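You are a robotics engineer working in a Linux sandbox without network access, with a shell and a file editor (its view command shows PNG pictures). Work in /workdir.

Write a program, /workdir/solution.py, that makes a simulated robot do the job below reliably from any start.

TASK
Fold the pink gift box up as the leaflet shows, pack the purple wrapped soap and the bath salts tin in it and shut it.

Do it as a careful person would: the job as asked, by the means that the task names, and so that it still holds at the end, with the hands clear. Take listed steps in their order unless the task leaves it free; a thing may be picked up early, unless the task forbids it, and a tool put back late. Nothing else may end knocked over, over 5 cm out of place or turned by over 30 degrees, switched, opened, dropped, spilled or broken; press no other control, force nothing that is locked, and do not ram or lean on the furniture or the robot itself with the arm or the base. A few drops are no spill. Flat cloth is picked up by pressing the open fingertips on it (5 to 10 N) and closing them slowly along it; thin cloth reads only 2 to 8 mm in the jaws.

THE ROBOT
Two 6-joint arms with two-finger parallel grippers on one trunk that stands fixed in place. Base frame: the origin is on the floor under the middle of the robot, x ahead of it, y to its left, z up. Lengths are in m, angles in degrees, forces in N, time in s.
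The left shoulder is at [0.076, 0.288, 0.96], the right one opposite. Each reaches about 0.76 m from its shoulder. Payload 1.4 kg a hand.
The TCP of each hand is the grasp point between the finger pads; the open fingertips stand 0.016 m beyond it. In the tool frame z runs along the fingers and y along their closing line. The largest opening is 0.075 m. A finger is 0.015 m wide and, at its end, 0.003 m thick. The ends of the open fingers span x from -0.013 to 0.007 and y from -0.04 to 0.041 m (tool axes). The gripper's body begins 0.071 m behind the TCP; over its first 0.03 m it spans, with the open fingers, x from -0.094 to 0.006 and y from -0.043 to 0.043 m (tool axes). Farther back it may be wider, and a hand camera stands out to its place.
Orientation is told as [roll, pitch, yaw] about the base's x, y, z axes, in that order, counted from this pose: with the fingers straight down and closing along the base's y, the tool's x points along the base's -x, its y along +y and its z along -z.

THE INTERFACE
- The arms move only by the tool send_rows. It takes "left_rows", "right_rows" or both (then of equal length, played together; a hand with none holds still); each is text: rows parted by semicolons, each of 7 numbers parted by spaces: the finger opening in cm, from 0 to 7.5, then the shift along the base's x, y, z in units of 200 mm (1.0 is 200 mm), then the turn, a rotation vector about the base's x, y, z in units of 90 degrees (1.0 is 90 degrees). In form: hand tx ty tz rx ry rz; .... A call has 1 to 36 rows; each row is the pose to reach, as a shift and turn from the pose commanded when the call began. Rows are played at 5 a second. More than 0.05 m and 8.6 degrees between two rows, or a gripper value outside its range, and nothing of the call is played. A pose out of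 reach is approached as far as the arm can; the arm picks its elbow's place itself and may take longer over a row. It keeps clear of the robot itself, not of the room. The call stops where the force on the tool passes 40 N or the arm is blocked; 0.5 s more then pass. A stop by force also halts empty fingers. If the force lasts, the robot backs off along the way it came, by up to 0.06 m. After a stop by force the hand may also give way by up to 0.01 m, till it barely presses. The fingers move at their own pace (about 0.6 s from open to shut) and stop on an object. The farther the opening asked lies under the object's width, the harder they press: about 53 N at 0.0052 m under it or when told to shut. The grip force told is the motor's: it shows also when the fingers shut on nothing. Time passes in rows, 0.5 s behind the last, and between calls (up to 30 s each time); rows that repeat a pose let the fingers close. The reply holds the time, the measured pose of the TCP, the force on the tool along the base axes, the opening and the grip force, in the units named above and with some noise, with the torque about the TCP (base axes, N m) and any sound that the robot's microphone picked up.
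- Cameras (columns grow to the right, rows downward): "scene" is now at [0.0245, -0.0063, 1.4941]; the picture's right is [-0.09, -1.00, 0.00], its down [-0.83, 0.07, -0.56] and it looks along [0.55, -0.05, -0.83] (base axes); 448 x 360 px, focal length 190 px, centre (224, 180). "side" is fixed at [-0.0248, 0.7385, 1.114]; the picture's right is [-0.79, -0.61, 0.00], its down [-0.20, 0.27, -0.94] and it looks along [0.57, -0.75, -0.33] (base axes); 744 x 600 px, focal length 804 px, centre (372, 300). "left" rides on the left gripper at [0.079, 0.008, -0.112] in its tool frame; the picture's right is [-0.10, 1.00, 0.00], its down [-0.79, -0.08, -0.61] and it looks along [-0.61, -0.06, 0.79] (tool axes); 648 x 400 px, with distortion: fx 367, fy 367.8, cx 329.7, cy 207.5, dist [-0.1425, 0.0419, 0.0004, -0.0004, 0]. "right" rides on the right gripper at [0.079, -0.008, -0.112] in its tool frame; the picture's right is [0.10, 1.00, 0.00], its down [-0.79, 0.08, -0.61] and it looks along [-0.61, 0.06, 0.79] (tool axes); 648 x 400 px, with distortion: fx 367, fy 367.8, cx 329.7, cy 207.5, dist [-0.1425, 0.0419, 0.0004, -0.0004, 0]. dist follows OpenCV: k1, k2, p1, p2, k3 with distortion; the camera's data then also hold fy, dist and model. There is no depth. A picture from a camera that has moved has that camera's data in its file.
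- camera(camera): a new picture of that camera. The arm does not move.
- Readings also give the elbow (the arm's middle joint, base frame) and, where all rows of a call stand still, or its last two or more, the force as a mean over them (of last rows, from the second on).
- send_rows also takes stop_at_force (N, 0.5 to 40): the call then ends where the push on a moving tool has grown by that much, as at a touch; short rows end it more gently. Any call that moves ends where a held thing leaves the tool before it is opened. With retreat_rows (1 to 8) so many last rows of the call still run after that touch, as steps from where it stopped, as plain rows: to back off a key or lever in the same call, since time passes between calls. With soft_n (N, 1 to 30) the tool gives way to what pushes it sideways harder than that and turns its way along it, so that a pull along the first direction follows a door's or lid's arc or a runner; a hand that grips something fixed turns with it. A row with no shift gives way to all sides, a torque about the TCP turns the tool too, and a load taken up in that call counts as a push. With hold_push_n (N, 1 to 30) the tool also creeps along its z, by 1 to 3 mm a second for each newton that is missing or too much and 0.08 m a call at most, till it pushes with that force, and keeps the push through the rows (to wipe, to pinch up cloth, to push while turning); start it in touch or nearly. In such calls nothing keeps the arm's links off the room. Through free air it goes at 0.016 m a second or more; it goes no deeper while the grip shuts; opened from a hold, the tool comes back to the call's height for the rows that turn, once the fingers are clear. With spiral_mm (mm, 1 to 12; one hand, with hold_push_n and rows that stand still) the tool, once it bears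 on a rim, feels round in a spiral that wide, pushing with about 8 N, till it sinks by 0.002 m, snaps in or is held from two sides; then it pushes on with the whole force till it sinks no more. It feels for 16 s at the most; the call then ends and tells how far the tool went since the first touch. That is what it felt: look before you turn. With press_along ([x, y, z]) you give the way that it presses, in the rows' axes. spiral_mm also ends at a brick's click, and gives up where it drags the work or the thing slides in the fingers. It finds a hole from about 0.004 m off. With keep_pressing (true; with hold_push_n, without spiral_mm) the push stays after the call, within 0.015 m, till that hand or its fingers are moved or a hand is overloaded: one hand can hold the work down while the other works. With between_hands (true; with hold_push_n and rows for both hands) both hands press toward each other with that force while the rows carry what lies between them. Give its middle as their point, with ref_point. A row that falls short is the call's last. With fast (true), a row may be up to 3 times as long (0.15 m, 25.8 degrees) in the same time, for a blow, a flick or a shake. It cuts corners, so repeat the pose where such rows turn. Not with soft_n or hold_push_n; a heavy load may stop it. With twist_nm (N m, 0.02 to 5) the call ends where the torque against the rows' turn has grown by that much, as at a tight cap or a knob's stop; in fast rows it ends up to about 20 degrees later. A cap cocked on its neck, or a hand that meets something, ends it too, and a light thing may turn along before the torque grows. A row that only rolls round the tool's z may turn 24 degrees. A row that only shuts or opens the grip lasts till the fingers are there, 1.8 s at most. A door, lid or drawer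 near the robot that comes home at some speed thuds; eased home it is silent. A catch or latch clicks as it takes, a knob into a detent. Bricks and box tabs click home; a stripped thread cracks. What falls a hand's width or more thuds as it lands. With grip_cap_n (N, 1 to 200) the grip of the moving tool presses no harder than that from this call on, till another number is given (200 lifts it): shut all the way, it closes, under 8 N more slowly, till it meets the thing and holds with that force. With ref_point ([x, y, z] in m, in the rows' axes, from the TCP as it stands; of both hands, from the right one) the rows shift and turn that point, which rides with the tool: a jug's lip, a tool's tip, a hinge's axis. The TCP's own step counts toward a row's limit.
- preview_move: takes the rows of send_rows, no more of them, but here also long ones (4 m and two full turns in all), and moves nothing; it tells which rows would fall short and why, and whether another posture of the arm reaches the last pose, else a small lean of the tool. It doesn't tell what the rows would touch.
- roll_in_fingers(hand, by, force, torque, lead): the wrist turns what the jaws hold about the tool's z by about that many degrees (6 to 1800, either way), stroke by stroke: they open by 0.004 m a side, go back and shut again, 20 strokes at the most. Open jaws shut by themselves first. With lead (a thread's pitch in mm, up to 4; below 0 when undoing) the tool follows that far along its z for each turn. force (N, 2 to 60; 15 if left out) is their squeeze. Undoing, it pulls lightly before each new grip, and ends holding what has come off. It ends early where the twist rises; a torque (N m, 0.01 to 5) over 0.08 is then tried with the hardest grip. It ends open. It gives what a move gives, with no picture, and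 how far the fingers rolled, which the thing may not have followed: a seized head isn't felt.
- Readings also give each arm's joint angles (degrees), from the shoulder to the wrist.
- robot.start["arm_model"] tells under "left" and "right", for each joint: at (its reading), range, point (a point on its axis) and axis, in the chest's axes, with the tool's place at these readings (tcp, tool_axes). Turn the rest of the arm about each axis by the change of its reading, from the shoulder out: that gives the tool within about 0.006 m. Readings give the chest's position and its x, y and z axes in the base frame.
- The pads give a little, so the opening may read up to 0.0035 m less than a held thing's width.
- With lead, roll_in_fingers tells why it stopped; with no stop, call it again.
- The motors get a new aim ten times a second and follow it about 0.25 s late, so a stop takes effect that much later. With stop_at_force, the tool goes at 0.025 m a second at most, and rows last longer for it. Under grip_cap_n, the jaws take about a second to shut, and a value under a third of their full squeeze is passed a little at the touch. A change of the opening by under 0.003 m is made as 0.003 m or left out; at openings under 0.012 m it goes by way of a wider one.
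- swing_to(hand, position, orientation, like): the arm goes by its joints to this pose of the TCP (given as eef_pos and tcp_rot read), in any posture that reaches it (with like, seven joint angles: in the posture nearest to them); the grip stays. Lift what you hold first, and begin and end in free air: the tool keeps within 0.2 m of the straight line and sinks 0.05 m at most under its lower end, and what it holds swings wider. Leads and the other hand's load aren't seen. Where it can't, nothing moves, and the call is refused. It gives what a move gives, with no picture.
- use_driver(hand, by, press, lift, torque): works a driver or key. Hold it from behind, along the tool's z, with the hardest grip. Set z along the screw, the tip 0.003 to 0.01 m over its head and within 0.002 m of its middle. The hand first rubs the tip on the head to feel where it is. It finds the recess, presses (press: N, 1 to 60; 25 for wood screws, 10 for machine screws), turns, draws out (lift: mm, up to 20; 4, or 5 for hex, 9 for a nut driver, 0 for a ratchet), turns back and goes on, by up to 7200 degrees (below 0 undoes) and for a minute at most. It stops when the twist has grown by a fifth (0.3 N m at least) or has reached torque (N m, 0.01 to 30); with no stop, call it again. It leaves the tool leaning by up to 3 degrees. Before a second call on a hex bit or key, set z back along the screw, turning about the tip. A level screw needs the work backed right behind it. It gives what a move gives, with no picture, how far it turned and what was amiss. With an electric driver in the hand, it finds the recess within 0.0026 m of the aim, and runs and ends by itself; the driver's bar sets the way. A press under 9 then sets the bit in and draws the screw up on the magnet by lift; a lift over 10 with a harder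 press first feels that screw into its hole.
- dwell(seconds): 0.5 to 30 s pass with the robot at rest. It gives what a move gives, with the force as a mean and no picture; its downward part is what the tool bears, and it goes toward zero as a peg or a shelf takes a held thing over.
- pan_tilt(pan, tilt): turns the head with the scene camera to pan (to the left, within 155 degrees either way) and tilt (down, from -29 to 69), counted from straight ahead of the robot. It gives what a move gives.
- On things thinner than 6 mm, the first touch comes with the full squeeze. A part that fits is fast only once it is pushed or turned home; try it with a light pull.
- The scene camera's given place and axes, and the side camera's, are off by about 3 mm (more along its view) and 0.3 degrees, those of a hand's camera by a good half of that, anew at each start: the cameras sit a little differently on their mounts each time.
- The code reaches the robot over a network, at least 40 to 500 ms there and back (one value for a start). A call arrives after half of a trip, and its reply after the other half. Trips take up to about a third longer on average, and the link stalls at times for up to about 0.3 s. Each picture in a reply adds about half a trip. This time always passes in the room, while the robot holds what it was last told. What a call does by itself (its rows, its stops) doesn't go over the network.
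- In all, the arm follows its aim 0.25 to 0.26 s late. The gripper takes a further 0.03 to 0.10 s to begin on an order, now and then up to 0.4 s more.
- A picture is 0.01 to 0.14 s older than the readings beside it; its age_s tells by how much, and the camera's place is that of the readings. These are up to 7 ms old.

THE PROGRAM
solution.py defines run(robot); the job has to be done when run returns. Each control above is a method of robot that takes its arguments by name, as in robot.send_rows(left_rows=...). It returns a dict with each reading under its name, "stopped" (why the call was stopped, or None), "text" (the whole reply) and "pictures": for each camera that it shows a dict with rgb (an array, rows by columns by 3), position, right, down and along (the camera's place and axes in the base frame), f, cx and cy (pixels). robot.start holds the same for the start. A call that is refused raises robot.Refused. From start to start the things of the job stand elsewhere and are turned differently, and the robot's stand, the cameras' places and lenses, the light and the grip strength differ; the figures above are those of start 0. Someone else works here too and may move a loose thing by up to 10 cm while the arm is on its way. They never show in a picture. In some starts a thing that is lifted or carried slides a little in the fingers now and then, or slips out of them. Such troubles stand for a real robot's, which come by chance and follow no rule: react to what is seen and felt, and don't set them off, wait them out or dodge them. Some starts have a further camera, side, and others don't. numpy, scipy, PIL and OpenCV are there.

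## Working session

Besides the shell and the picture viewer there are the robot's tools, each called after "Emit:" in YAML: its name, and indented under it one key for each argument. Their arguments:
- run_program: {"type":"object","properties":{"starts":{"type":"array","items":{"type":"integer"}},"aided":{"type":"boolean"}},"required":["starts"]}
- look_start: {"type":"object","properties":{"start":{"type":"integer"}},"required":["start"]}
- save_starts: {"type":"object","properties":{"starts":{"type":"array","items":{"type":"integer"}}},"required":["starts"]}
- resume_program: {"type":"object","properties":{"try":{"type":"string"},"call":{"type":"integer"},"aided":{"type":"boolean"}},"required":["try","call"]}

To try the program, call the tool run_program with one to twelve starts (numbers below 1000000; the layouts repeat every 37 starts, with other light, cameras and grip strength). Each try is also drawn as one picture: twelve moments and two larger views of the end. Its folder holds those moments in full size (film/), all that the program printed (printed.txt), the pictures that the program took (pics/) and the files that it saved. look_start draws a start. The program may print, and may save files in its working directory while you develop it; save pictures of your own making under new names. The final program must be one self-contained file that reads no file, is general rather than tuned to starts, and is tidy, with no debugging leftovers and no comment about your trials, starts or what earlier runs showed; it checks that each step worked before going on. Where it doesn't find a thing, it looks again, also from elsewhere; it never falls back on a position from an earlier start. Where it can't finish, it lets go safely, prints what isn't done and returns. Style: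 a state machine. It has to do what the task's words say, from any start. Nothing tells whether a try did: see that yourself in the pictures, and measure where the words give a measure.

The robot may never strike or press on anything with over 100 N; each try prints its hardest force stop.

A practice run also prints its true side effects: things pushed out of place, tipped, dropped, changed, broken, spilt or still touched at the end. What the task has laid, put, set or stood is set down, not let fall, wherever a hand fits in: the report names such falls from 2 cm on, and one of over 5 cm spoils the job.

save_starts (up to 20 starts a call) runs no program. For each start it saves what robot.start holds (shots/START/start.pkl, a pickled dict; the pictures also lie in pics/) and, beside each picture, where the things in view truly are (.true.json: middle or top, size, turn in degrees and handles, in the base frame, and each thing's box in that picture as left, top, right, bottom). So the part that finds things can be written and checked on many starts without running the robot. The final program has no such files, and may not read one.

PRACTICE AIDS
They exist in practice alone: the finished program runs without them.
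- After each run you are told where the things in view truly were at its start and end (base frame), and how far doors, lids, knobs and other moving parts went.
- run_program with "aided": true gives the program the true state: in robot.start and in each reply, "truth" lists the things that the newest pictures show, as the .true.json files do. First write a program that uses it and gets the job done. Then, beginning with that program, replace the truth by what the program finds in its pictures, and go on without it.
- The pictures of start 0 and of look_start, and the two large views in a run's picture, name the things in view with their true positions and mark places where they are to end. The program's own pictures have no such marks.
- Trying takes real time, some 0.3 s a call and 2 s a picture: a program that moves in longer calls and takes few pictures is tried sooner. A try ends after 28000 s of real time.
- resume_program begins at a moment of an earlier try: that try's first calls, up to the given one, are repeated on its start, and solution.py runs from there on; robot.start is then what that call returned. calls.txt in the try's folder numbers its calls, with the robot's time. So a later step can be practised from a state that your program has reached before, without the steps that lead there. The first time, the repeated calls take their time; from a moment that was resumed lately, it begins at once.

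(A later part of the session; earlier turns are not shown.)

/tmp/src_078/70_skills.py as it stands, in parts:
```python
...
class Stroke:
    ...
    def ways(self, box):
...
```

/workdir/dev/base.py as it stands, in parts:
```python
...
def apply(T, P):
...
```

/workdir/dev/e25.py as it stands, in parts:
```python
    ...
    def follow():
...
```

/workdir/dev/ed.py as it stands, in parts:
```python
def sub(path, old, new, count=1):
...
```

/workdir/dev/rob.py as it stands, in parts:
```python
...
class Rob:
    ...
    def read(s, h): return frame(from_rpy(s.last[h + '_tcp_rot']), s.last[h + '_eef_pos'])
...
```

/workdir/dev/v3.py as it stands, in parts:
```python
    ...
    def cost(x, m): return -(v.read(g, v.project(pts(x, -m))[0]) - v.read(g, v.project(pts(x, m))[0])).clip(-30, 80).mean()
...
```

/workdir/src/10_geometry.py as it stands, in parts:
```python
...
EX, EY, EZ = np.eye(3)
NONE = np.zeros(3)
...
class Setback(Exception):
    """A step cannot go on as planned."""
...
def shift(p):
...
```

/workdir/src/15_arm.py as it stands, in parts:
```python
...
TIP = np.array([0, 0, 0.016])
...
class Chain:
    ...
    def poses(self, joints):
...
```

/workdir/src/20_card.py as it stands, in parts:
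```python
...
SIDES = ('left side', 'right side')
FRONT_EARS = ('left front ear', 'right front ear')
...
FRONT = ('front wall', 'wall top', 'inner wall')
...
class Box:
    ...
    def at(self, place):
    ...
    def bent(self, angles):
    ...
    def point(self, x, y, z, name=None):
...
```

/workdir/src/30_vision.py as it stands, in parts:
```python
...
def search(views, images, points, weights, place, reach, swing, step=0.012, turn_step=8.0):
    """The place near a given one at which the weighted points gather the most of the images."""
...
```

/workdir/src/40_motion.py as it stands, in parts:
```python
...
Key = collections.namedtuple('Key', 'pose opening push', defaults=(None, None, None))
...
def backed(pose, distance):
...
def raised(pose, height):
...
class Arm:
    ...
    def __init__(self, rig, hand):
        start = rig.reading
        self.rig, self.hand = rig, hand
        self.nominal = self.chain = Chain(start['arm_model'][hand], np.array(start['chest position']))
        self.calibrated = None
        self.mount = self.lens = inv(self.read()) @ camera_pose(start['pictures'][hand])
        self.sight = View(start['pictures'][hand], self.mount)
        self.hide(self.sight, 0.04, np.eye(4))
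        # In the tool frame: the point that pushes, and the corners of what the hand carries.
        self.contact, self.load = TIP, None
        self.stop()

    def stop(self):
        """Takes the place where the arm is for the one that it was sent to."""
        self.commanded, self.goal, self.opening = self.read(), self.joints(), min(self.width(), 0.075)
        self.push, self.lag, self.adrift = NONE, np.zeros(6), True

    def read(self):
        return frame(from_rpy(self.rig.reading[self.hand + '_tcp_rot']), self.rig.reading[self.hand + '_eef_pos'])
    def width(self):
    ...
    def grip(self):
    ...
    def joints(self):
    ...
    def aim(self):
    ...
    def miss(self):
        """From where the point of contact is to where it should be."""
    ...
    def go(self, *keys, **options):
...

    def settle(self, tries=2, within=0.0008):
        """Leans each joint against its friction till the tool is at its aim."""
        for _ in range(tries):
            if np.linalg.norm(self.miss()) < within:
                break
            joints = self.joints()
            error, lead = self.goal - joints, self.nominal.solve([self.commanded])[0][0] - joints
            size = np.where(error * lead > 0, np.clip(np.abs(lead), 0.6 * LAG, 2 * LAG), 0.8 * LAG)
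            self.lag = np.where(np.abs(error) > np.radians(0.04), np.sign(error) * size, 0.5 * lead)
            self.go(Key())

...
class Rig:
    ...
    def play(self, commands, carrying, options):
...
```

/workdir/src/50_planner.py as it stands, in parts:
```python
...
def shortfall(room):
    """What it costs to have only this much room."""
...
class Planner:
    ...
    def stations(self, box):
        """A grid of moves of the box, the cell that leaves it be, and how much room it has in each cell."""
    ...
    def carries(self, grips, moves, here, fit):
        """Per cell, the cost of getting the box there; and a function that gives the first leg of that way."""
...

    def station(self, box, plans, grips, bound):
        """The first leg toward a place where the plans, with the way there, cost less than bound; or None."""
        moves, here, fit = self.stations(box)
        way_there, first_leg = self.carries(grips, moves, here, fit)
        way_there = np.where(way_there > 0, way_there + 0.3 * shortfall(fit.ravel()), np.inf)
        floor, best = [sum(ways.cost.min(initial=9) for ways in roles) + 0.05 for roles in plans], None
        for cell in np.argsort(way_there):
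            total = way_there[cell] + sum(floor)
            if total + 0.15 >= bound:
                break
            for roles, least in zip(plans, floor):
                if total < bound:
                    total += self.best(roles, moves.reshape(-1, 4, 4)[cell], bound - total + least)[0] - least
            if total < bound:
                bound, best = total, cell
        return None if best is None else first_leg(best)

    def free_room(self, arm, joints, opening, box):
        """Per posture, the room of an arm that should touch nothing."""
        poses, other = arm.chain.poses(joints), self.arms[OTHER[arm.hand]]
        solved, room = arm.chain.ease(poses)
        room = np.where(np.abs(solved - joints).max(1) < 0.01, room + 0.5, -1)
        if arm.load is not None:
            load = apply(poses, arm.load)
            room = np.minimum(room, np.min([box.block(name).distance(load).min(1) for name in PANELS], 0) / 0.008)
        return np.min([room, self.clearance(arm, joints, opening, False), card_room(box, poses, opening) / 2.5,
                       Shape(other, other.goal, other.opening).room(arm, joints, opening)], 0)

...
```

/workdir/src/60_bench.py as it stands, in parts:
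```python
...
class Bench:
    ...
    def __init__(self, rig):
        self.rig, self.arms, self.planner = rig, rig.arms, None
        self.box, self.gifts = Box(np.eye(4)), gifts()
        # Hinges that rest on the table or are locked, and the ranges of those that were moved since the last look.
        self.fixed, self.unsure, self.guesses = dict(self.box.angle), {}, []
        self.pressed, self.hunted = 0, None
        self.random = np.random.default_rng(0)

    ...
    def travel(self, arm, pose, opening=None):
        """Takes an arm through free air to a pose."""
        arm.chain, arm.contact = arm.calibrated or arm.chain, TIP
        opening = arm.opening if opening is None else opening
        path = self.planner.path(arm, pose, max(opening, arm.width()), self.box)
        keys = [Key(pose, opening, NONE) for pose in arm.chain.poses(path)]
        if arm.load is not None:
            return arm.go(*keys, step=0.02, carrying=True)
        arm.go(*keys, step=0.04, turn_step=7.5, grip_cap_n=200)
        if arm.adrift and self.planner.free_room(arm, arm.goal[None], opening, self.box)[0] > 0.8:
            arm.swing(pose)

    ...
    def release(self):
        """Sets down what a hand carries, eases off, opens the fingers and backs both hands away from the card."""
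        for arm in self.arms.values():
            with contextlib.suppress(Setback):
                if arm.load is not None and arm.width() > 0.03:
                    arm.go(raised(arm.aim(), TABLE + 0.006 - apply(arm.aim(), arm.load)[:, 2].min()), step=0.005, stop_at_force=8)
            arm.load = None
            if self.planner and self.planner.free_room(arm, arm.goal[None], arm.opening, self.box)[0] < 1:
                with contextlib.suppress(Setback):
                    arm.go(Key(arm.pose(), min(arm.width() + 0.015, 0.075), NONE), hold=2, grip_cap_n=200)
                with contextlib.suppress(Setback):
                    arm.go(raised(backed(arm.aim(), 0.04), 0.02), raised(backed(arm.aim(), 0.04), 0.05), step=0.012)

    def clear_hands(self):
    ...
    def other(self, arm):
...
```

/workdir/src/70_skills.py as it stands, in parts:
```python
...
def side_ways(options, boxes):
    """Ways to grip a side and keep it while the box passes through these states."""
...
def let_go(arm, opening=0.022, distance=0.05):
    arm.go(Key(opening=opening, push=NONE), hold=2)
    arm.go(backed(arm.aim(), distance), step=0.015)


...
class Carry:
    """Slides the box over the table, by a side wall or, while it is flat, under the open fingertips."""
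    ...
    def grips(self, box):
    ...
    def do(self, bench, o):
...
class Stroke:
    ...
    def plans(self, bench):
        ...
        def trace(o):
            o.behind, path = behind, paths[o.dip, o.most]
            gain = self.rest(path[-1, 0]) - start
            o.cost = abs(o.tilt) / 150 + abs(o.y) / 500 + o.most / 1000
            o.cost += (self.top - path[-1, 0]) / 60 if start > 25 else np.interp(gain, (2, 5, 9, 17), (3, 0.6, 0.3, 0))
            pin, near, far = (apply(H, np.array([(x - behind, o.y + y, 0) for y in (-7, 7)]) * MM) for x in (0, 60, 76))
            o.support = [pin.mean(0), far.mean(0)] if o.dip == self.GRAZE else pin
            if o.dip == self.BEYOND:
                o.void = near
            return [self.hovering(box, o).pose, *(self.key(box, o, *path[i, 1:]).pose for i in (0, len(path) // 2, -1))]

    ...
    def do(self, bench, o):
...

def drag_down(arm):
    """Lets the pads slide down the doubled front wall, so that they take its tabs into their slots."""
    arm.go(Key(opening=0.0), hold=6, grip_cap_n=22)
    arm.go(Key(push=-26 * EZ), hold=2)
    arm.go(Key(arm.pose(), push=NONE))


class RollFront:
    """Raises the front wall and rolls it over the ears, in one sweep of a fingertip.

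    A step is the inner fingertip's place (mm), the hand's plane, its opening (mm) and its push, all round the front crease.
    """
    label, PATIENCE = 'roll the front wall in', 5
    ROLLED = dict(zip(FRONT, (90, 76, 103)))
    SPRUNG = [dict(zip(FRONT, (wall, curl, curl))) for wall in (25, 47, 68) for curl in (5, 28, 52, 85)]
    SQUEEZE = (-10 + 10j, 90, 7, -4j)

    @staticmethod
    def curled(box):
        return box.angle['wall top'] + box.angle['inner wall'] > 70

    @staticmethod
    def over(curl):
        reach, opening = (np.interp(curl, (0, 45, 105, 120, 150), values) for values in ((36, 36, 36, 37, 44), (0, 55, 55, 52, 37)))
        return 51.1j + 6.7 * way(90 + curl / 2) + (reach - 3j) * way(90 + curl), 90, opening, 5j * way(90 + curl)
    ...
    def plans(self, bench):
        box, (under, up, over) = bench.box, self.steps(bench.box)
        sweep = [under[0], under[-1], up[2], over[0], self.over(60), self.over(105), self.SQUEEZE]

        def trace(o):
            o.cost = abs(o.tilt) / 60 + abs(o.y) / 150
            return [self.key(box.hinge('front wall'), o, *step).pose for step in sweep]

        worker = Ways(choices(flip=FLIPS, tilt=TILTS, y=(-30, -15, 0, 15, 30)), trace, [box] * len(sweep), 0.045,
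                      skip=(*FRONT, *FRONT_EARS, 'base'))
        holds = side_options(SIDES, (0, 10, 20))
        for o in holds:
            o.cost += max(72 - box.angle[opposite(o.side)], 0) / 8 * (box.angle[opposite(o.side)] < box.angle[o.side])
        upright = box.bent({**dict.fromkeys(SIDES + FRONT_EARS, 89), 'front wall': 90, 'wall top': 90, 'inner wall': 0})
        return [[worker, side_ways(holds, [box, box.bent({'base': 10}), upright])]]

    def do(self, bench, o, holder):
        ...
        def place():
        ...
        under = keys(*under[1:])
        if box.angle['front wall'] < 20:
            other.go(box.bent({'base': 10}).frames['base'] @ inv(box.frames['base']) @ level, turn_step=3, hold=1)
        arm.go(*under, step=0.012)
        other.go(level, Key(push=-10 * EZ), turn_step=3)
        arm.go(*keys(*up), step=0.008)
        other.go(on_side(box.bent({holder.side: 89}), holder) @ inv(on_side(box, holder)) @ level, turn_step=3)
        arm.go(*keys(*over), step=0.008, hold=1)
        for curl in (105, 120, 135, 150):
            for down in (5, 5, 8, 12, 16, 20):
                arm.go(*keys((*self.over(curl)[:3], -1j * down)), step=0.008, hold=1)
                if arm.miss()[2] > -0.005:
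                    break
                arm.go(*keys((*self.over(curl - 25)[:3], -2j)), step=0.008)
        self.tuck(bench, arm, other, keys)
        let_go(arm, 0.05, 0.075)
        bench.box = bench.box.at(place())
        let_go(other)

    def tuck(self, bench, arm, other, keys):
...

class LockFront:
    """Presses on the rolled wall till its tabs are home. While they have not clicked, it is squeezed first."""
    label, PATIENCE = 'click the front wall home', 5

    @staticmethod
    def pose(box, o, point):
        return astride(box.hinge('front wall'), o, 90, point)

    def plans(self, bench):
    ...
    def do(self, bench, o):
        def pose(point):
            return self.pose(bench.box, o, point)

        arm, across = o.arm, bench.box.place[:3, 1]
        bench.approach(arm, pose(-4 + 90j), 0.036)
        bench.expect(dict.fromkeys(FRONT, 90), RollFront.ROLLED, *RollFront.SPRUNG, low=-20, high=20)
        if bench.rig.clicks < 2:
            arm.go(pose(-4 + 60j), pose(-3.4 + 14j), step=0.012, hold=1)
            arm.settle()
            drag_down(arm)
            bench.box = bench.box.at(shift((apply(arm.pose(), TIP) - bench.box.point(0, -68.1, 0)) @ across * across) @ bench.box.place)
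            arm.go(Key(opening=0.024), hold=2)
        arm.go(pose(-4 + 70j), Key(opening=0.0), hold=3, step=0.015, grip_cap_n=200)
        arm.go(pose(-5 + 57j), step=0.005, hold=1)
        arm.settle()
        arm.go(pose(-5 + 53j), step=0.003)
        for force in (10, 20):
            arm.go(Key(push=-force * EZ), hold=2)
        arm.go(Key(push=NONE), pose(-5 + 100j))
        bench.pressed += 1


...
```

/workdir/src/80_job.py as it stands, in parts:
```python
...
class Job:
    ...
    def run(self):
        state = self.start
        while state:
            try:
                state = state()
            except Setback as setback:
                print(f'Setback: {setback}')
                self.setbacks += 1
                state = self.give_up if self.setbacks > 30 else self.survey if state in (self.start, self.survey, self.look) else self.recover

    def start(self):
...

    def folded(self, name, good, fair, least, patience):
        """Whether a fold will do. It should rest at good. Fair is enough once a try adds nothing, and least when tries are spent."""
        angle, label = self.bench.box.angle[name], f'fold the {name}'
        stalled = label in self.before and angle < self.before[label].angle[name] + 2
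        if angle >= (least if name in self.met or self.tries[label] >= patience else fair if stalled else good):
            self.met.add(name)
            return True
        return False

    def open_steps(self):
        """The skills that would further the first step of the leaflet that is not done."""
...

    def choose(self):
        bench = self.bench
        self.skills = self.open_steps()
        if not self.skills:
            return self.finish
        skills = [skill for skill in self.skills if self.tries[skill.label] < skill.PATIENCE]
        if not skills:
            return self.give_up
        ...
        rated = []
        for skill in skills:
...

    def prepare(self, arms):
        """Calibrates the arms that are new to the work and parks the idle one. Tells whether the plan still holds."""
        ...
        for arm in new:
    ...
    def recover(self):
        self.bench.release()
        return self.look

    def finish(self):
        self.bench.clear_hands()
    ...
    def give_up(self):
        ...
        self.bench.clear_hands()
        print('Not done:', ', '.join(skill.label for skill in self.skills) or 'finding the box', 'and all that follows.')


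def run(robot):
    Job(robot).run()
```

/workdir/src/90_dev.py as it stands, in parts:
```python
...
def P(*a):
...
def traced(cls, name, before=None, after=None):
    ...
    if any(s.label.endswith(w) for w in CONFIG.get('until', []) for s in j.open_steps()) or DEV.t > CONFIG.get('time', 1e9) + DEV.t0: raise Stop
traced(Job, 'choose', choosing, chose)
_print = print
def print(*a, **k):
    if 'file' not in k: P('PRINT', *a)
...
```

```bash
cd /workdir; cat > dev/strokes.py <<'E'
import re,sys,glob
for r in sys.argv[1:]:
  for d in sorted(glob.glob(f'/workdir/runs/{r}_*')):
    L=open(d+'/out.txt').read().split('\n'); cur=None; out={}; true={}
    for l in L:
        if 'TRUE' in l:
            true={k:int(v) for k,v in re.findall(r'(\w+)=(-?\d+)',l)}
            if cur: out.setdefault(cur[0],[]).append(f"{cur[1]}{true.get(cur[0],0)}"); cur=None
        m=re.search(r'WORK fold the (.*?) (left|right) flip.*dip=([\d.]+).*cost=([\d.]+)',l)
        if m:
            n=m[1]; n=''.join(w[0] for w in n.split()) if ' ' in n else n
            cur=(n,{'0':'','2.80':f'g({float(m[4]):.1f})','8':f'B({float(m[4]):.1f})'}[m[3]])
    print(d.split('/')[-1], ' | '.join(k+' '+' '.join(v) for k,v in out.items()))
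E
python3 dev/strokes.py 086 088 089 090
```

```text
086_start0 ls g(0.2)16 g(0.4)27 35 68 79 | rs g(0.2)16 g(0.2)35 78
086_start24 rs g(0.1)18 g(0.2)32 74 80 | ls g(0.1)15 g(0.1)34 73 76 76 76 76 76
086_start7 ls g(0.2)20 37 80 | rs g(0.2)6 g(0.3)28 51 75 78
088_start0 rw g(0.5)0 g(0.2)19 43 93 | lw B(0.1)20 40 90 | flap g(0.1)22 50 62
089_start11 ls B(0.1)23 40 77 | rs g(0.2)17 g(0.3)32 77 | lw B(0.2)22 51 98 | rw g(0.5)4 g(0.5)6 g(0.5)22 50 96 | flap B(0.2)22 B(0.2)53
089_start20 rs g(0.3)17 g(0.5)30 30 32 61 80 | ls g(0.2)6 g(0.3)29 48 72 78 | rw g(0.2)23 48 96 | lw B(0.1)20 B(0.2)48 95 | flap B(0.1)19 B(0.2)36 64
089_start22 ls g(0.3)17 32 60 76 | rs g(0.3)0 g(0.3)4 g(0.3)24 49 76
089_start3 rs g(0.1)18 g(0.2)37 78 | ls g(0.5)0 g(0.5)7 g(0.5)21 36 75 77
090_start13 rs g(0.1)19 g(0.2)35 80 | ls g(0.1)17 g(0.1)37 76
090_start15 rs g(0.2)9 g(0.3)23 34 61 80 | ls g(0.2)0 g(0.2)17 g(0.2)34 74
090_start21 rs g(0.1)17 g(0.2)32 43 64 80 | ls g(0.2)17 g(0.3)36 73 75
090_start22 ls g(0.3)8 g(0.4)22 36 78 | rs g(0.2)6 g(0.3)25 54 78
090_start26 rs g(0.1)8 g(0.2)20 29 36 65 78 78 | ls g(0.2)17 g(0.2)33 56 77
090_start28 ls g(0.9)0 g(0.9)0 g(0.9)0 g(0.9)3 g(0.9)4 g(1.0)8 g(1.0)9 g(1.0)10 g(1.0)11 g(0.9)11 g(0.9)12 g(0.9)13 | rs B(0.2)23 34 67 78
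090_start3 rs g(0.1)18 g(0.1)33 60 80 | ls g(0.5)0 g(0.5)4 g(0.5)12 g(0.5)26 37 74
090_start8 ls g(0.6)3 g(0.6)6 g(0.6)7 g(0.6)23 39 74 | rs g(0.1)0 g(0.2)0 g(0.1)0 g(0.2)2 g(0.2)12 g(0.2)26 37 79
```

```bash
cd /workdir; ls dev | tr '\n' ' '; for r in runs/07[5-9]_* runs/08*_* runs/090*; do [ -f $r/out.txt ] && python3 - $r <<'E'
import re,sys
L=open(sys.argv[1]+'/out.txt').read().split('\n'); seen=None; cur=None; out=[]
for l in L:
    m=re.search(r'SEEN +(-?\d+),(-?\d+),\d+ yaw (-?[\d.]+)',l)
    if m:
        now=[float(x) for x in m.groups()]
        if cur: out.append('want %d,%d,%d got %d,%d,%d'%(cur[0]-seen[0],cur[1]-seen[1],(cur[2]-seen[2]+180)%360-180,now[0]-seen[0],now[1]-seen[1],(now[2]-seen[2]+180)%360-180)); cur=None
        seen=now
    m=re.search(r'CARRY.*roll=.*-> (-?\d+),(-?\d+),\d+ yaw (-?[\d.]+)',l)
    if m and seen: cur=[float(x) for x in m.groups()]
if out: print(sys.argv[1][5:], ' | '.join(out))
E
done
```

```text
armmodel.py base.py body.py box.py build.py cal.pkl dry.py dry2.py e1.py e10.py e11.py e12.py e13.py e14.py e15.py e16.py e17.py e18.py e19.py e2.py e20.py e21.py e22.py e23.py e24.py e25.py e26.py e27.py e28.py e29.py e3.py e30.py e31.py e32.py e33.py e34.py e35.py e36.py e37.py e38.py e39.py e4.py e40.py e41.py e42.py e43.py e44.py e45.py e46.py e5.py e6.py e7.py e8.py e9.py ed.py f1.py fine.sh flatfit.py layouts.pkl lib.py lib0.py log.sh mk.sh ops.py out.sh part.sh plan.py prim.py rect.py rob.py sheet.py show.py st.py strokes.py sum.sh t1.py t10.py t2.py t3.py t4.py t5.py t6.py t7.py t8.py t9.py top.py trace.py v1.py v2.py v3.py v4.py x1.py x2.py x3.py x4.py x5.py x6.py x7.py 090_start15 want -20,40,0 got -14,30,1
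090_start28 want -60,200,0 got -40,137,5 | want 40,0,0 got 29,2,-1
```

```bash
cd /workdir; cat src/75_pack.py; sed -n '/^class Gift/,$p' src/35_room.py
```

```text
# ---------------------------------------------------------------- packing and shutting

class Pack:
    """Lifts a gift and sets it down in its half of the box."""
    PATIENCE = 5

    def __init__(self, gift):
        self.gift, self.label = gift, f'pack the {gift.name}'

    def grip(self, o):
        """The tool's pose on the gift, and the gift's place in the tool once the pads have squared it up."""
        gift, level = self.gift, turn(EZ * np.radians(o.roll))
        R = turn(EY * np.radians(o.lean)) @ DOWN
        canted = gift.place[:3, :3] @ level @ turn(EX * np.radians(o.cant))
        deep = gift.size[2] - 0.004 - gift.size[1] / 2 * abs(way(o.cant).imag) - 0.005 * abs(way(o.lean).imag)
        pose = tip_at(canted @ R, gift.place[:3, 3] - EZ * deep)
        return pose, inv(pose) @ frame(canted, gift.place[:3, 3])

    def takes(self, bench):
        gift = self.gift

        def trace(o):
            pose, o.cost = self.grip(o)[0], abs(o.cant) / 40 + abs(o.lean) / 150
            return [raised(backed(pose, 0.02), 0.04), pose]

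        options = choices(roll=range(0, 360, 20 if gift.round else 180), lean=(0, -12, 12, -25, 25, -38, 38),
                          cant=(0,) if gift.round else (0, -6, 6, -12, 12))
        touch = ('base',) if bench.holds(gift) else ()
        ways = Ways(options, trace, [bench.box] * 2, 0.068, touch, ignore=('tray', gift.name))
        return [o for arm in bench.arms.values() for o in bench.planner.picks(ways, arm, np.eye(4))]

    def setting(self, box, o):
        spot = np.array([o.half * (36 if self.gift.round else 31), 5, 2.5]) * MM + EZ * self.gift.size[2]
        return box.place @ frame(turn(EZ * np.radians(o.end)), spot) @ inv(self.grip(o)[1])

    def ways(self, bench):
        halves = [-np.sign(gift.spot[0]) for gift in bench.gifts if gift.spot is not None] or (1, -1)
        options = [SimpleNamespace(roll=o.roll, lean=o.lean, cant=o.cant, cost=o.cost, hand=o.arm.hand, half=half, end=end)
                   for o in self.takes(bench) for half in halves for end in ((0, 180) if self.gift.round else (90, -90))]

        def trace(o):
            pose = self.setting(bench.box, o)
            o.support = apply(pose, TIP)
            return [raised(pose, 0.062), pose]

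        return Ways(options, trace, [bench.box] * 2, self.gift.size[1] + 0.01, touch=('base',))

    def plans(self, bench):
        return [[self.ways(bench)], *Shut().plans(bench)]

    def aim(self, bench, o):
        """Hovers over the gift, and follows it till the hand's camera has it where it is expected."""
        gift = self.gift
        for _ in range(3):
            bench.travel(o.arm, raised(backed(self.grip(o)[0], 0.02), 0.04))
            before, found = gift.place, gift.find([o.arm.picture()], gift.place[:3, 3], 0.025)
            change = 0 if gift.round or found is None else (heading(found) - heading(before) + 90) % 180 - 90
            if found is None or abs(change) > 15:
                break
            gift.place = lying(*found[:2, 3], heading(before) + change, found[2, 3])
            if np.linalg.norm(found[:3, 3] - before[:3, 3]) < 0.01:
                return
        raise Setback(f'the {gift.name} is not where it was')

    def do(self, bench, o):
        arm, gift = o.arm, self.gift
        bench.approach(arm, raised(self.setting(bench.box, o), 0.08), 0.068)
        seen_at_box = arm.chain
        bench.planner.things.pop(gift.name, None)
        bench.hunted = gift
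        self.aim(bench, o)
        pose, held = self.grip(o)
        arm.go(backed(pose, 0.02), pose, step=0.012, hold=1)
        arm.settle()
        arm.go(Key(opening=0.0), hold=7, grip_cap_n=gift.force)
        if not -0.006 < arm.width() - gift.size[1] < 0.009:
            raise Setback(f'the {gift.name} is not in the fingers')
        arm.load = apply(held, Block(np.eye(4), -gift.size * [0.5, 0.5, 1], gift.size * [0.5, 0.5, 0]).grid(3))
        arm.go(raised(pose, 0.03), step=0.012, carrying=True)
        pose = self.setting(bench.box, o)
        bench.travel(arm, raised(pose, 0.062))
        arm.chain = seen_at_box
        arm.go(raised(pose, 0.05), pose, step=0.01, hold=1, carrying=True)
        arm.go(Key(push=-2 * EZ), hold=1, carrying=True)
        arm.load, gift.place = None, pose @ held
        arm.go(Key(opening=gift.size[1] + 0.01, push=NONE), hold=3, grip_cap_n=200)
        arm.go(raised(pose, 0.08), step=0.015)


class Pull:
    """Hooks a gift that is too far off to be gripped, and draws it nearer."""
    PATIENCE = 3

    def __init__(self, gift):
        self.gift, self.label = gift, f'draw the {gift.name} nearer'

    def poses(self, o):
        place = self.gift.place @ frame(turn(EZ * np.radians(o.roll)))
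        R = place[:3, :3] @ turn(EX * np.radians(o.lean)) @ turn(EZ * o.flip * np.pi / 2) @ DOWN
        return [tip_at(R, apply(place, np.array([0, y, z]) * MM)) for y, z in ((42, 30), (42, -11), (-30, -11), (-20, 30))]

    def plans(self, bench):
        def trace(o):
            o.cost = o.lean / 150
            return self.poses(o)

        away = [roll for roll in (0, 180) if self.gift.place[:2, 1] @ self.gift.place[:2, 3] * way(roll).real > 0]
        return [[Ways(choices(roll=away, flip=FLIPS, lean=(10, 20, 30, 40, 50)), trace, [bench.box] * 4, 0.045, ignore=('tray', self.gift.name))]]

    def do(self, bench, o):
        poses, bench.hunted = self.poses(o), self.gift
        bench.travel(o.arm, poses[0], 0.045)
        o.arm.go(*poses[1:], step=0.008)


class Shut:
    """One hand swings the lid over, while the other keeps the box from sliding and then tucks the flap in."""
    label, PATIENCE = 'shut the lid', 6
    # Angles of the back wall and the lid, the place on the lid that is pushed (mm), and the hand's lean.
    SWING = [(72, 18, 110, 35), (84, 28, 92, 35), (90, 40, 72, 35), (90, 52, 65, 35), (90, 63, 64, 35),
             (90, 72, 65, 30), (90, 80, 66, 26), (90, 90, 66, 21)]

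    @staticmethod
    def state(box, wall, lid, flap=None):
        return box.bent({'back wall': wall, 'lid': lid, 'flap': box.angle['flap'] if flap is None else flap})

    def swing(self, box):
        """States of the box, with the place of the leading fingertip and the lean of its hand."""
        wall, lid = box.angle['back wall'], box.angle['lid']
        if lid > 25:
            first = [(box, box.behind('lid', 0, 190, off), 35) for off in (45, 12, -2)]
        else:
            half = self.state(box, max(wall, (wall + 72) / 2), max(lid, (lid + 18) / 2))
            first = [(state, state.point(0, 255.6, -1.5, 'lid') + box.place[:3, :3] @ [0, off, -0.015], 35)
                     for state, off in ((box, 0.04), (box, 0.01), (half, 0.008))]
        states = [self.state(box, max(w, wall), max(a, min(lid, 63))) for w, a, _, _ in self.SWING]
        return first + [(state, state.behind('lid', 0, 122.7 + (y if lid <= 25 else min(y, 67)), -2), lean)
                        for state, (_, _, y, lean) in zip(states, self.SWING)]

    @staticmethod
    def pushing(box, o, point, lean):
        H = box.hinge('back wall')
        x, _, z = apply(inv(H), point) / MM
        return astride(H, o, 90 - lean, x + 1j * z, inner_tip(o, 0.078))

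    def tuck(self, box):
        """States of the box, with the place of the shut fingertips."""
        over, on_flap = self.state(box, 90, 63), [self.state(box, 90, *angles) for angles in ((63,), (63, 85), (63, 114), (72, 110))]
        return ([(box, box.point(0, -100, 60))] + [(over, box.point(0, y, z)) for y, z in ((-77, 42), (-112, 55), (-110, 105))]
                + [(state, state.behind('flap', 0, 284.6, off)) for state, off in zip(on_flap, (6, 0, 0, 0))])

    def plans(self, bench):
        box = bench.box
        swing, tuck = self.swing(box), self.tuck(box)
        swing = swing[:8:-1] + swing[:9]

        def trace(o):
            o.cost, o.support = abs(o.tilt) / 150, box.point(0, 0, 0)
            return [self.pushing(box, o, point, lean) for _, point, lean in swing]

        holder = Ways(choices(flip=FLIPS, tilt=TILTS, y=[0]), trace, [state for state, _, _ in swing], 0.075,
                      skip=(*BACK_EARS, 'back wall', 'lid', 'flap'))
        worker = Ways(fingertip_options(), lambda o: [tip_at(box.place[:3, :3] @ o.R, point) for _, point in tuck],
                      [state for state, _ in tuck], 0.0, touch=('flap', *FRONT))
        return [[worker, holder]]

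    @staticmethod
    def sink(arm):
        """Presses harder, little by little, till the fingertip is down at its aim."""
        while arm.miss()[2] < 0 and arm.push[2] > -9:
            arm.go(Key(push=arm.push - EZ), hold=1)

    def do(self, bench, o, holder):
        arm, other, rig = o.arm, holder.arm, bench.rig
        R = bench.box.place[:3, :3] @ o.R
        bench.approach(arm, tip_at(R, self.tuck(bench.box)[0][1]), 0.0)
        bench.approach(other, self.pushing(bench.box, holder, *self.swing(bench.box)[0][1:]), 0.075)
        box = bench.box
        swing = [self.pushing(box, holder, point, lean) for _, point, lean in self.swing(box)]
        tuck, back, rest = [tip_at(R, point) for _, point in self.tuck(box)], box.place[:3, 1], box.angle['flap']
        bench.expect({'back wall': 89, 'lid': 91, 'flap': 87}, {'back wall': 52, 'lid': 45, 'flap': rest},
                     {'back wall': 85, 'lid': 65, 'flap': rest}, low=-15, high=8)
        arm.go(tuck[1], step=0.01)
        other.contact = inner_tip(holder, 0.075)
        other.go(swing[1], step=0.01)
        pushes = ((0.5, 0), (1, 0), (1.5, 0), (2, 0.5), (1.5, 1), (1, 1.5))
        other.go(*(Key(pose, push=-back * a - EZ * b) for pose, (a, b) in zip(swing[2:], pushes)), Key(push=-1.5 * EZ), step=0.008, hold=1)
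        arm.go(*tuck[2:5], step=0.012)
        other.contact, trims = inner_tip(holder, -0.075), {arm: NONE, other: NONE}
        for lid, flap, pose in [(63, angle, swing[7]) for angle in np.linspace(rest, 114, 5)[1:]] + [(72, 112, swing[8])]:
            state = self.state(box, 90, lid, flap)
            push = state.frames['flap'][:3, 2] * 0.1 * (flap - rest)
            servo(rig, {arm: Key(tip_at(R, state.behind('flap', 0, 284.6)), push=push),
                        other: Key(pose, push=-back * (0.5 + 0.8 * push @ back) - 1.5 * EZ)}, trims)
        other.contact = inner_tip(holder, 0.075)
        other.go(Key(swing[9], push=other.push * [1, 1, 0] - 3 * EZ), step=0.004, hold=1)
        self.sink(other)
        rig.move({arm: [Key(push=NONE), shift(-0.03 * back) @ arm.aim()], other: [Key(push=other.push * EZ - back), Key()]}, step=0.01)
        other.go(Key(swing[10], push=-back - 2.5 * EZ), step=0.004, hold=2)
        self.sink(other)
        rig.wait(30)
        other.go(Key(push=NONE), backed(other.aim(), 0.05), step=0.01)
class Gift:
    """A thing to pack. tint tells its colour from all others, and marks is the pattern of that colour on its top."""

    def __init__(self, name, size, force, tint, marks):
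        self.name, self.size, self.force, self.tint, self.marks = name, np.array(size), force, tint, marks
        self.round = size[0] == size[1]
        # Its place on the table, or where it lies in the box's frame once it is packed.
        self.place = self.spot = None

    def find(self, views, near, reach):
        """The frame of its top, if the views show it."""
        images = [np.clip(self.tint(*view.colours(1.2)), -1, 1) * view.clear for view in views]
        near = lying(*near[:2], 0, TABLE + 0.003 + self.size[2])
        place, score = search(views, images, *self.marks, near, reach, 0 if self.round else 90, 0.008, 10)
        return place if score > 0.45 else None

    def block(self):
        return Block(self.place, -self.size * [0.5, 0.5, 1], self.size * [0.5, 0.5, 0])


def gifts():
    soap = np.array([0.084, 0.052])
    return [Gift('purple wrapped soap', (*soap, 0.02), 15, lambda r, g, b: (np.minimum(b - g, 2 * (b - r) + 15) - 22) / 10,
                 template((outline(soap, -0.003), 1), (outline(soap, 0.022), -0.3), (outline(soap, -0.017), -0.3))),
            Gift('bath salts tin', (0.056, 0.056, 0.021), 40, lambda r, g, b: (g - r - 13) / 8,
                 template((ring(0.023), 1), (ring(0.017), 0.3), (ring(0.031), -1)))]
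```

```bash
cd /workdir; python3 - <<'E'
exec(open('dev/ed.py').read())
# motion
sub('40', '''        self.contact, self.load = TIP, None
        self.stop()

    def stop(self):
        """Takes the place where the arm is for the one that it was sent to."""
        self.commanded, self.goal, self.opening = self.read(), self.joints(), min(self.width(), 0.075)
        self.push, self.lag, self.adrift = NONE, np.zeros(6), True
''', '''        self.contact, self.load = TIP, None
        # The pose that the robot was last told, and whether that is known only roughly.
        self.commanded, self.adrift = self.read(), True
        self.stop()

    def stop(self):
        """Takes the place where the arm is for its aim."""
        self.goal, self.opening, self.push, self.lag = self.joints(), min(self.width(), 0.075), NONE, np.zeros(6)
''')
sub('40', '''    def settle(self, tries=2''', '''    def withdraw(self):
        """Opens the fingers a little, and backs them out and up as far as the arm can follow."""
        here, opening = self.read(), min(self.width() + 0.015, 0.075)
        keys = [Key(raised(backed(here, 0.05 * t), 0.04 * t * t), opening, NONE) for t in np.r_[0, 0, 0, np.linspace(0, 1, 8)]]
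        with contextlib.suppress(Setback):
            self.rig.play({self: keys}, False, {'grip_cap_n': 200})
        self.stop()

    def settle(self, tries=2''')
# bench
sub('60', '''        self.pressed, self.hunted = 0, None
''', '''        self.pressed, self.hunted, self.latest = 0, None, self.arms['left']
''')
sub('60', '''        """Takes an arm through free air to a pose."""
        arm.chain, arm.contact = arm.calibrated or arm.chain, TIP
        opening = arm.opening if opening is None else opening
        path = self.planner.path(arm, pose, max(opening, arm.width()), self.box)
        keys = [Key(pose, opening, NONE) for pose in arm.chain.poses(path)]
        if arm.load is not None:
            return arm.go(*keys, step=0.02, carrying=True)
        arm.go(*keys, step=0.04, turn_step=7.5, grip_cap_n=200)
''', '''        """Takes an arm through free air to a pose. The fingers move only there, lest they catch the card."""
        arm.chain, arm.contact, self.latest = arm.calibrated or arm.chain, TIP, arm
        opening = arm.opening if opening is None else opening
        path = self.planner.path(arm, pose, max(opening, arm.width()), self.box)
        keys = [Key(pose, push=NONE) for pose in arm.chain.poses(path)]
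        if arm.load is not None:
            return arm.go(*keys, step=0.02, carrying=True)
        arm.go(*keys, *[Key(opening=opening)] * 3 * (opening != arm.opening), step=0.04, turn_step=7.5, grip_cap_n=200)
''')
sub('60', '''        """Sets down what a hand carries, eases off, opens the fingers and backs both hands away from the card."""
        for arm in self.arms.values():
''', '''        """Sets down what a hand carries, and backs both hands away from the card, the one that holds it last."""
        for arm in (self.latest, self.other(self.latest)):
''')
sub('60', '''            if self.planner and self.planner.free_room(arm, arm.goal[None], arm.opening, self.box)[0] < 1:
                with contextlib.suppress(Setback):
                    arm.go(Key(arm.pose(), min(arm.width() + 0.015, 0.075), NONE), hold=2, grip_cap_n=200)
                with contextlib.suppress(Setback):
                    arm.go(raised(backed(arm.aim(), 0.04), 0.02), raised(backed(arm.aim(), 0.04), 0.05), step=0.012)
''', '''            if self.planner and (arm.push.any() or self.planner.free_room(arm, arm.joints()[None], arm.width(), self.box)[0] < 1):
                arm.withdraw()
''')
# skills
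s=open('src/70_skills.py').read()
a=s.index('def drag_down(arm):'); b=s.index('class RollFront:')
s=s[:a]+'''def tuck_in(arm, pose_at):
    """Squeezes the rolled front wall, which brings its tabs over their slots, and drags them in with the sliding pads."""
    for height in (24, 12, 24, 8, 22):
        arm.go(Key(pose_at(height), 0.018, NONE), step=0.004, hold=1, grip_cap_n=200)
        arm.go(Key(opening=0.0), hold=5)
        if arm.width() < 0.012:
            before = arm.pose()[2, 3]
            arm.go(Key(push=-20 * EZ), hold=1)
            for force in (16, 10, 6):
                arm.go(Key(), hold=3, grip_cap_n=force)
            arm.go(Key(arm.pose(), push=NONE))
            if arm.pose()[2, 3] < before - 0.006:
                return


'''+s[b:]
a=s.index('        self.tuck(bench, arm, other, keys)'); b=s.index('class LockFront:')
s=s[:a]+'''        arm.go(*keys(*self.NARROWING), step=0.004, hold=1)
        bench.box = bench.box.at(place())
        tuck_in(arm, lambda height: LockFront.pose(bench.box, o, -3.4 + height * 1j))
        let_go(arm, 0.03, 0.085)
        let_go(other)


'''+s[b:]
open('src/70_skills.py','w').write(s)
sub('70', "    SQUEEZE = (-10 + 10j, 90, 7, -4j)\n", "    NARROWING = (-25 + 24j, 90, 25, 0), (-19 + 24j, 90, 18, 0)\n")
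sub('70', "self.over(105), self.SQUEEZE]", "self.over(105), (-10 + 10j, 90, 7, 0)]")
sub('70', '''        upright = box.bent({**dict.fromkeys(SIDES + FRONT_EARS, 89), 'front wall': 90, 'wall top': 90, 'inner wall': 0})
        return [[worker, side_ways(holds, [box, box.bent({'base': 10}), upright])]]
''', '''        rolling = [box.bent({**dict.fromkeys(SIDES + FRONT_EARS, 89), **dict(zip(FRONT, (90, curl, 8)))}) for curl in (0, 15, 30, 55, 90)]
        return [[worker, side_ways(holds, [box, box.bent({'base': 10}), *rolling])]]
''')
sub('70', '''        for curl in (105, 120, 135, 150):
''', '''        if np.linalg.norm(arm.miss()[:2]) > 0.025:
            raise Setback('the front wall is stuck')
        for curl in (105, 120, 135, 150):
''')
sub('70', '''    arm.go(Key(opening=opening, push=NONE), hold=2)
    arm.go(backed''', '''    arm.go(Key(opening=opening, push=NONE), hold=2, grip_cap_n=200)
    arm.go(backed''')
sub('70', '''            arm.go(pose(-4 + 60j), pose(-3.4 + 14j), step=0.012, hold=1)
            arm.settle()
            drag_down(arm)
            bench.box = bench.box.at(shift((apply(arm.pose(), TIP) - bench.box.point(0, -68.1, 0)) @ across * across) @ bench.box.place)
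            arm.go(Key(opening=0.024), hold=2)
        arm.go(pose(-4 + 70j), Key(opening=0.0), hold=3, step=0.015, grip_cap_n=200)
''', '''            arm.go(pose(-4 + 60j), pose(-3.4 + 24j), step=0.012, hold=1)
            arm.settle()
            tuck_in(arm, lambda height: pose(-3.4 + height * 1j))
            bench.box = bench.box.at(shift((apply(arm.pose(), TIP) - bench.box.point(0, -68.1, 0)) @ across * across) @ bench.box.place)
            arm.go(Key(opening=0.024), hold=2, grip_cap_n=200)
        arm.go(pose(-4 + 74j), step=0.015, hold=1)
        arm.go(Key(opening=0.0), hold=3)
''')
sub('70', '''            o.cost = abs(o.tilt) / 150 + abs(o.y) / 500 + o.most / 1000
''', '''            o.cost = abs(o.tilt) / 150 + abs(o.y) / 500 + o.most / 1000 + 0.5 * (o.dip == self.GRAZE and start < 12)
''')
# pack
sub('75', '''        arm.go(Key(push=-2 * EZ), hold=1, carrying=True)
''', '''        arm.go(Key(push=-2 * EZ), hold=1, carrying=True)
        if arm.miss()[2] < -0.012:
            arm.go(Key(raised(pose, 0.062), push=NONE), step=0.012, carrying=True)
            bench.travel(arm, raised(self.grip(o)[0], 0.03))
            raise Setback(f'the {gift.name} does not go in')
''')
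# planner
s=open('src/50_planner.py').read()
a=s.index('    def station(self'); b=s.index('    def free_room(')
s=s[:a]+'''    def station(self, box, wishes, grips, bound):
        """The wish that costs least once the box is moved for it, and the first leg of that move; or Nones if none is under bound."""
        moves, here, fit = self.stations(box)
        way_there, first_leg = self.carries(grips, moves, here, fit)
        way_there = np.where(way_there > 0, way_there + 0.3 * shortfall(fit.ravel()), np.inf)
        floors, best = [[sum(ways.cost.min(initial=9) for ways in roles) + 0.05 for roles in wish.plans] for wish in wishes], None
        for cell in np.argsort(way_there):
            hopes = [way_there[cell] + wish.wear + sum(floor) for wish, floor in zip(wishes, floors)]
            if min(hopes) + 0.15 >= bound:
                break
            for wish, floor, total in zip(wishes, floors, hopes):
                for roles, least in zip(wish.plans, floor):
                    if total < bound:
                        total += self.best(roles, moves.reshape(-1, 4, 4)[cell], bound - total + least)[0] - least
                if total < bound:
                    bound, best = total, (wish, cell)
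        return (best[0], first_leg(best[1])) if best else (None, None)

'''+s[b:]
open('src/50_planner.py','w').write(s)
# job
s=open('src/80_job.py').read()
a=s.index('    def choose(self):'); b=s.index('    def prepare(')
s=s[:a]+'''    def rate(self, skill):
        """A skill's plans, what they cost where the box now is, and what its earlier tries add to that."""
        plans = skill.plans(self.bench)
        bests = [self.bench.planner.best(roles) for roles in plans]
        return SimpleNamespace(skill=skill, plans=plans, picks=bests[0][1], cost=sum(min(cost, 9) for cost, _ in bests),
                               wear=0.15 * self.tries[skill.label])

    def choose(self):
        """Picks the next skill, keeping to the one in hand while it gets on, and has the box moved if that helps."""
        bench = self.bench
        self.skills = self.open_steps()
        if not self.skills:
            return self.finish
        skills = [skill for skill in self.skills if self.tries[skill.label] < skill.PATIENCE]
        if not skills:
            return self.give_up
        if self.skill and (self.legs or not self.stalled(getattr(self.skill, 'name', None))):
            skills = [skill for skill in skills if skill.label == self.skill.label] or skills
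        wishes = [self.rate(skill) for skill in skills]
        best = min(wishes, key=lambda wish: wish.cost + wish.wear)
        self.skill, self.picks = best.skill, best.picks
        if best.cost > 0.5 * sum(map(len, best.plans)) and not isinstance(self.skill, Pull) and self.legs < (2 if self.picks else 6):
            wish, self.leg = bench.planner.station(bench.box, wishes, Carry().grips(bench.box), min(best.cost, 6) + best.wear - 0.1)
            if wish:
                self.skill = wish.skill
                return self.carry
        if not self.picks:
            self.tries[self.skill.label] += 1
            raise Setback(f'no way to {self.skill.label}')
        return self.work

'''+s[b:]
open('src/80_job.py','w').write(s)
sub('80', '''    def folded(self, name, good, fair, least, patience):
        """Whether a fold will do. It should rest at good. Fair is enough once a try adds nothing, and least when tries are spent."""
        angle, label = self.bench.box.angle[name], f'fold the {name}'
        stalled = label in self.before and angle < self.before[label].angle[name] + 2
        if angle >= (least if name in self.met or self.tries[label] >= patience else fair if stalled else good):
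''', '''    def stalled(self, name):
        """Whether the last try at a fold added nothing."""
        before = self.before.get(f'fold the {name}')
        return before and self.bench.box.angle[name] < before.angle[name] + 2

    def folded(self, name, good, fair, least, patience):
        """Whether a fold will do. It should rest at good. Fair is enough once it has stalled, and least when tries are spent."""
        spent = name in self.met or self.tries[f'fold the {name}'] >= patience
        if self.bench.box.angle[name] >= (least if spent else fair if self.stalled(name) else good):
''')
sub('80', '''            except Setback as setback:
                print(f'Setback: {setback}')
                self.setbacks += 1
                state = self.give_up if self.setbacks > 30 else self.survey if state in (self.start, self.survey, self.look) else self.recover
''', '''            except (Setback, ArithmeticError, LookupError, ValueError, cv2.error) as setback:
                state = self.after(setback, state)

    def after(self, setback, state):
        """The state to go on with when another has failed."""
        print(f'Setback: {setback}')
        self.setbacks += 1
        if state == self.give_up:
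            return None
        if self.setbacks > 30:
            return self.give_up
        return self.survey if state in (self.start, self.survey, self.look, self.recover) else self.recover
''')
sub('80', '''        self.bench.release()
        self.bench.clear_hands()
        print('Not done:', ', '.join(skill.label for skill in self.skills) or 'finding the box', 'and all that follows.')
''', '''        print('Not done:', ', '.join(skill.label for skill in self.skills) or 'finding the box', 'and all that follows.')
        self.bench.release()
        self.bench.clear_hands()
''')
sub('90', '''traced(Job, 'choose', choosing, chose)
''', '''traced(Job, 'choose', choosing, chose)
traced(Job, 'after', lambda j, e, s: None if isinstance(e, Setback) else P('CRASH', traceback.format_exc()))
''')
E
cat dev/dry2.py | head -60; grep -n "clear_hands" -B1 -A4 src/60_bench.py | head -20
```

```text
"""Dry run: perfect robot, perfect eyes. dry2.py layouts..."""
import sys, os, glob, pickle, json
text = '\n\n'.join(open(f).read().strip('\n') + '\n' for f in sorted(glob.glob('/workdir/src/[1-9]*.py'))).replace('#CONFIG#', "CONFIG = dict(pics=0, save=0, moves=0)")
os.makedirs('/tmp/dry', exist_ok=True); open('/tmp/dry/sol%d.py' % os.getpid(), 'w').write(text)
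exec(compile(text, '/tmp/dry/sol%d.py' % os.getpid(), 'exec'))
LAY = pickle.load(open('/workdir/dev/layouts.pkl', 'rb'))
class Fake:
    class Refused(Exception): pass
    def __init__(s, start):
        s.start = dict(start); s.st = {k: v for k, v in start.items() if k not in ('pictures',)}; s.pics = start['pictures']
        s.T = {h: frame(from_rpy(start[h + '_tcp_rot']), start[h + '_eef_pos']) for h in HANDS}; s.rows = 0; s.held = 0
    def put(s, h, T):
        s.T[h] = T; s.st[h + '_eef_pos'] = T[:3, 3].tolist(); s.st[h + '_tcp_rot'] = to_rpy(T[:3, :3]).tolist()
    def reply(s, t=0): s.st['time'] += t + 0.8; return {**s.st, 'stopped': None, 'text': 'heard: click' if isinstance(DEV.job and DEV.job.skill, LockFront) and t == 0.6000000000000001 * 0 + s.mark else ''}
    mark = -1
    def send_rows(s, left_rows=None, right_rows=None, **k):
        for h, rows in (('left', left_rows), ('right', right_rows)):
            if not rows: continue
            A = s.T[h]; n = len(rows.split(';')); assert n <= 36
            for r in rows.split(';'):
                v = np.array(r.split(), float); T = frame(turn(v[4:] * np.pi / 2) @ A[:3, :3], A[:3, 3] + v[1:4] * 0.2); d = gap(T, s.T[h])
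                assert np.linalg.norm(d[:3]) <= 0.05 and np.degrees(np.linalg.norm(d[3:])) <= 8.6 and 0 <= v[0] <= 7.5, ('row', h, d, v)
                s.put(h, T); s.st[h + '_grip_width'] = v[0] / 100; s.rows += 1
                if k.get('grip_cap_n') in (15, 40) and isinstance(DEV.job.skill, Pack): s.held = DEV.job.skill.gift.size[1]
                if k.get('grip_cap_n') == 200: s.held = 0
                if k.get('grip_cap_n') == 10 and DEV.job.bench.box.angle[DEV.job.skill.name] < 25: v[0] += 0.7 + (DEV.job.bench.box.angle[DEV.job.skill.name] > 20) * 1.4
                s.st[h + '_grip_width'] = max(s.held, v[0] / 100)
        return s.reply(n * 0.2)
    def swing_to(s, hand, position, orientation, **k): s.put(hand, frame(from_rpy(orientation), position)); return s.reply(2)
    def dwell(s, seconds): return s.reply(seconds)
    def pan_tilt(s, **k): return s.reply()
def survey(b, pan):
    t = L['truth']['pink gift box']; g = [L['truth'].get(x.name) for x in b.gifts]
    tray = L['tray'] if K not in (1, 21) else lying(*(np.array(g[0]['centre'][:2]) + g[1]['centre'][:2]) / 2, g[0]['yaw'] + 90, TABLE)
    b.planner, b.box = Planner(b.rig, L['table'], L['leaflet'] if K != 26 else L['table'] @ shift((0.38, 0, 0)), tray), b.box.at(lying(*t['centre'][:2], t['yaw']))
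def look(b):
    if isinstance(DEV.job.skill, LockFront): b.rig.clicks = 2
    b.box = b.box.bent(b.fixed); b.unsure, b.guesses = {}, []; P('SEEN', est_box(b.box))
    plans = [v for a in b.arms.values() if a.calibrated for v in b.viewpoints(a, b.box.rim.mean(0), count=10)]
    if not plans: P('NO VIEW')
    else: b.take(min(plans, key=lambda v: v.distance))
def calibrate(b, arm): arm.calibrated = arm.chain
def gfind(g, views, near, reach):
    if g.place is not None: return g.place
    if g.name in TRUE: return TRUE[g.name]
    t = L['truth'][g.name]; return lying(*t['centre'][:2], t['yaw'], TABLE + 0.003 + g.size[2])
_find = Bench.find
def find(b, g):
    if g.place is not None: TRUE[g.name] = g.place
    if isinstance(DEV.job.skill, Pull) and b.hunted: TRUE[g.name] = shift(-unit(g.place[:3, 3] * [1, 1, 0]) * 0.05) @ g.place
    _find(b, g)
def picture(arm): return Bench.view_from(arm, arm.goal)
Bench.survey, Bench.look, Bench.calibrate, Bench.glance, Gift.find, Arm.picture, Bench.find = survey, look, calibrate, lambda b, a: None, gfind, picture, find
NOTE = lambda *a: None
Stroke.felt = lambda s, box, o: (-1.6, o.behind - 0.01 * (DEV.calls % 2))
_print = lambda *a, **k: __builtins__.print(*a, **k) if 'file' in k else None
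for K in map(int, [a for a in sys.argv[1:] if a.isdigit()]):
    L = LAY[K]; os.makedirs(f'/tmp/dry/{K}', exist_ok=True); os.chdir(f'/tmp/dry/{K}'); DEV.out = None; DEV.calls = 0; DEV.job = None; TRUE = {}
    f = Fake(pickle.load(open(f'/workdir/shots/{K}/start.pkl', 'rb')))
    if 'prof' in sys.argv:
61-
62:    def clear_hands(self):
63-        for arm in self.arms.values():
64-            with contextlib.suppress(Setback):
65-                self.park(arm)
66-
```

```bash
cd /workdir; export OMP_NUM_THREADS=1 OPENBLAS_NUM_THREADS=1; python3 dev/build.py; (time python3 dev/dry2.py 28 8 3) > /tmp/d1 2>&1 & (time python3 dev/dry2.py 22 15 20) > /tmp/d2 2>&1; wait; cat /tmp/d1 /tmp/d2 | cut -c1-250; grep "==\|PRINT\|CRASH" /tmp/dry/28/out.txt | sed 's/fold the //; s/flip=/f/g; s/tilt=/t/g; s/cost=/c/g' | cut -c1-140 | head -24
```

```text
2457 lines
28 edge 0.35 yaw 169 [9 t28 c8 carries 1 works 1 [] CRASH
8 edge 0.21 yaw 175 [9 t27 c10 carries 1 works 1 [] CRASH
3 edge 0.25 yaw -148 [3 t10 c5 carries 0 works 1 [] CRASH

real	0m25.928s
user	0m22.699s
sys	0m2.098s
22 edge 0.26 yaw 29 [9 t32 c12 carries 1 works 1 [] CRASH
15 edge 0.31 yaw 145 [9 t29 c8 carries 1 works 1 [] CRASH
20 edge 0.41 yaw 143 [9 t29 c6 carries 1 works 1 [] CRASH

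real	0m28.710s
user	0m25.918s
sys	0m1.967s
[3 t10 c8] == CARRY for right side left roll=240 lean=0 c0.00 -> 475,173,721 yaw 169.0 
[9 t28 c8] == WORK right side left f-1 t0 y=-12 dip=8 most=28 behind=12.80 c0.08
[9 t28 c8] CRASH Traceback (most recent call last):
```

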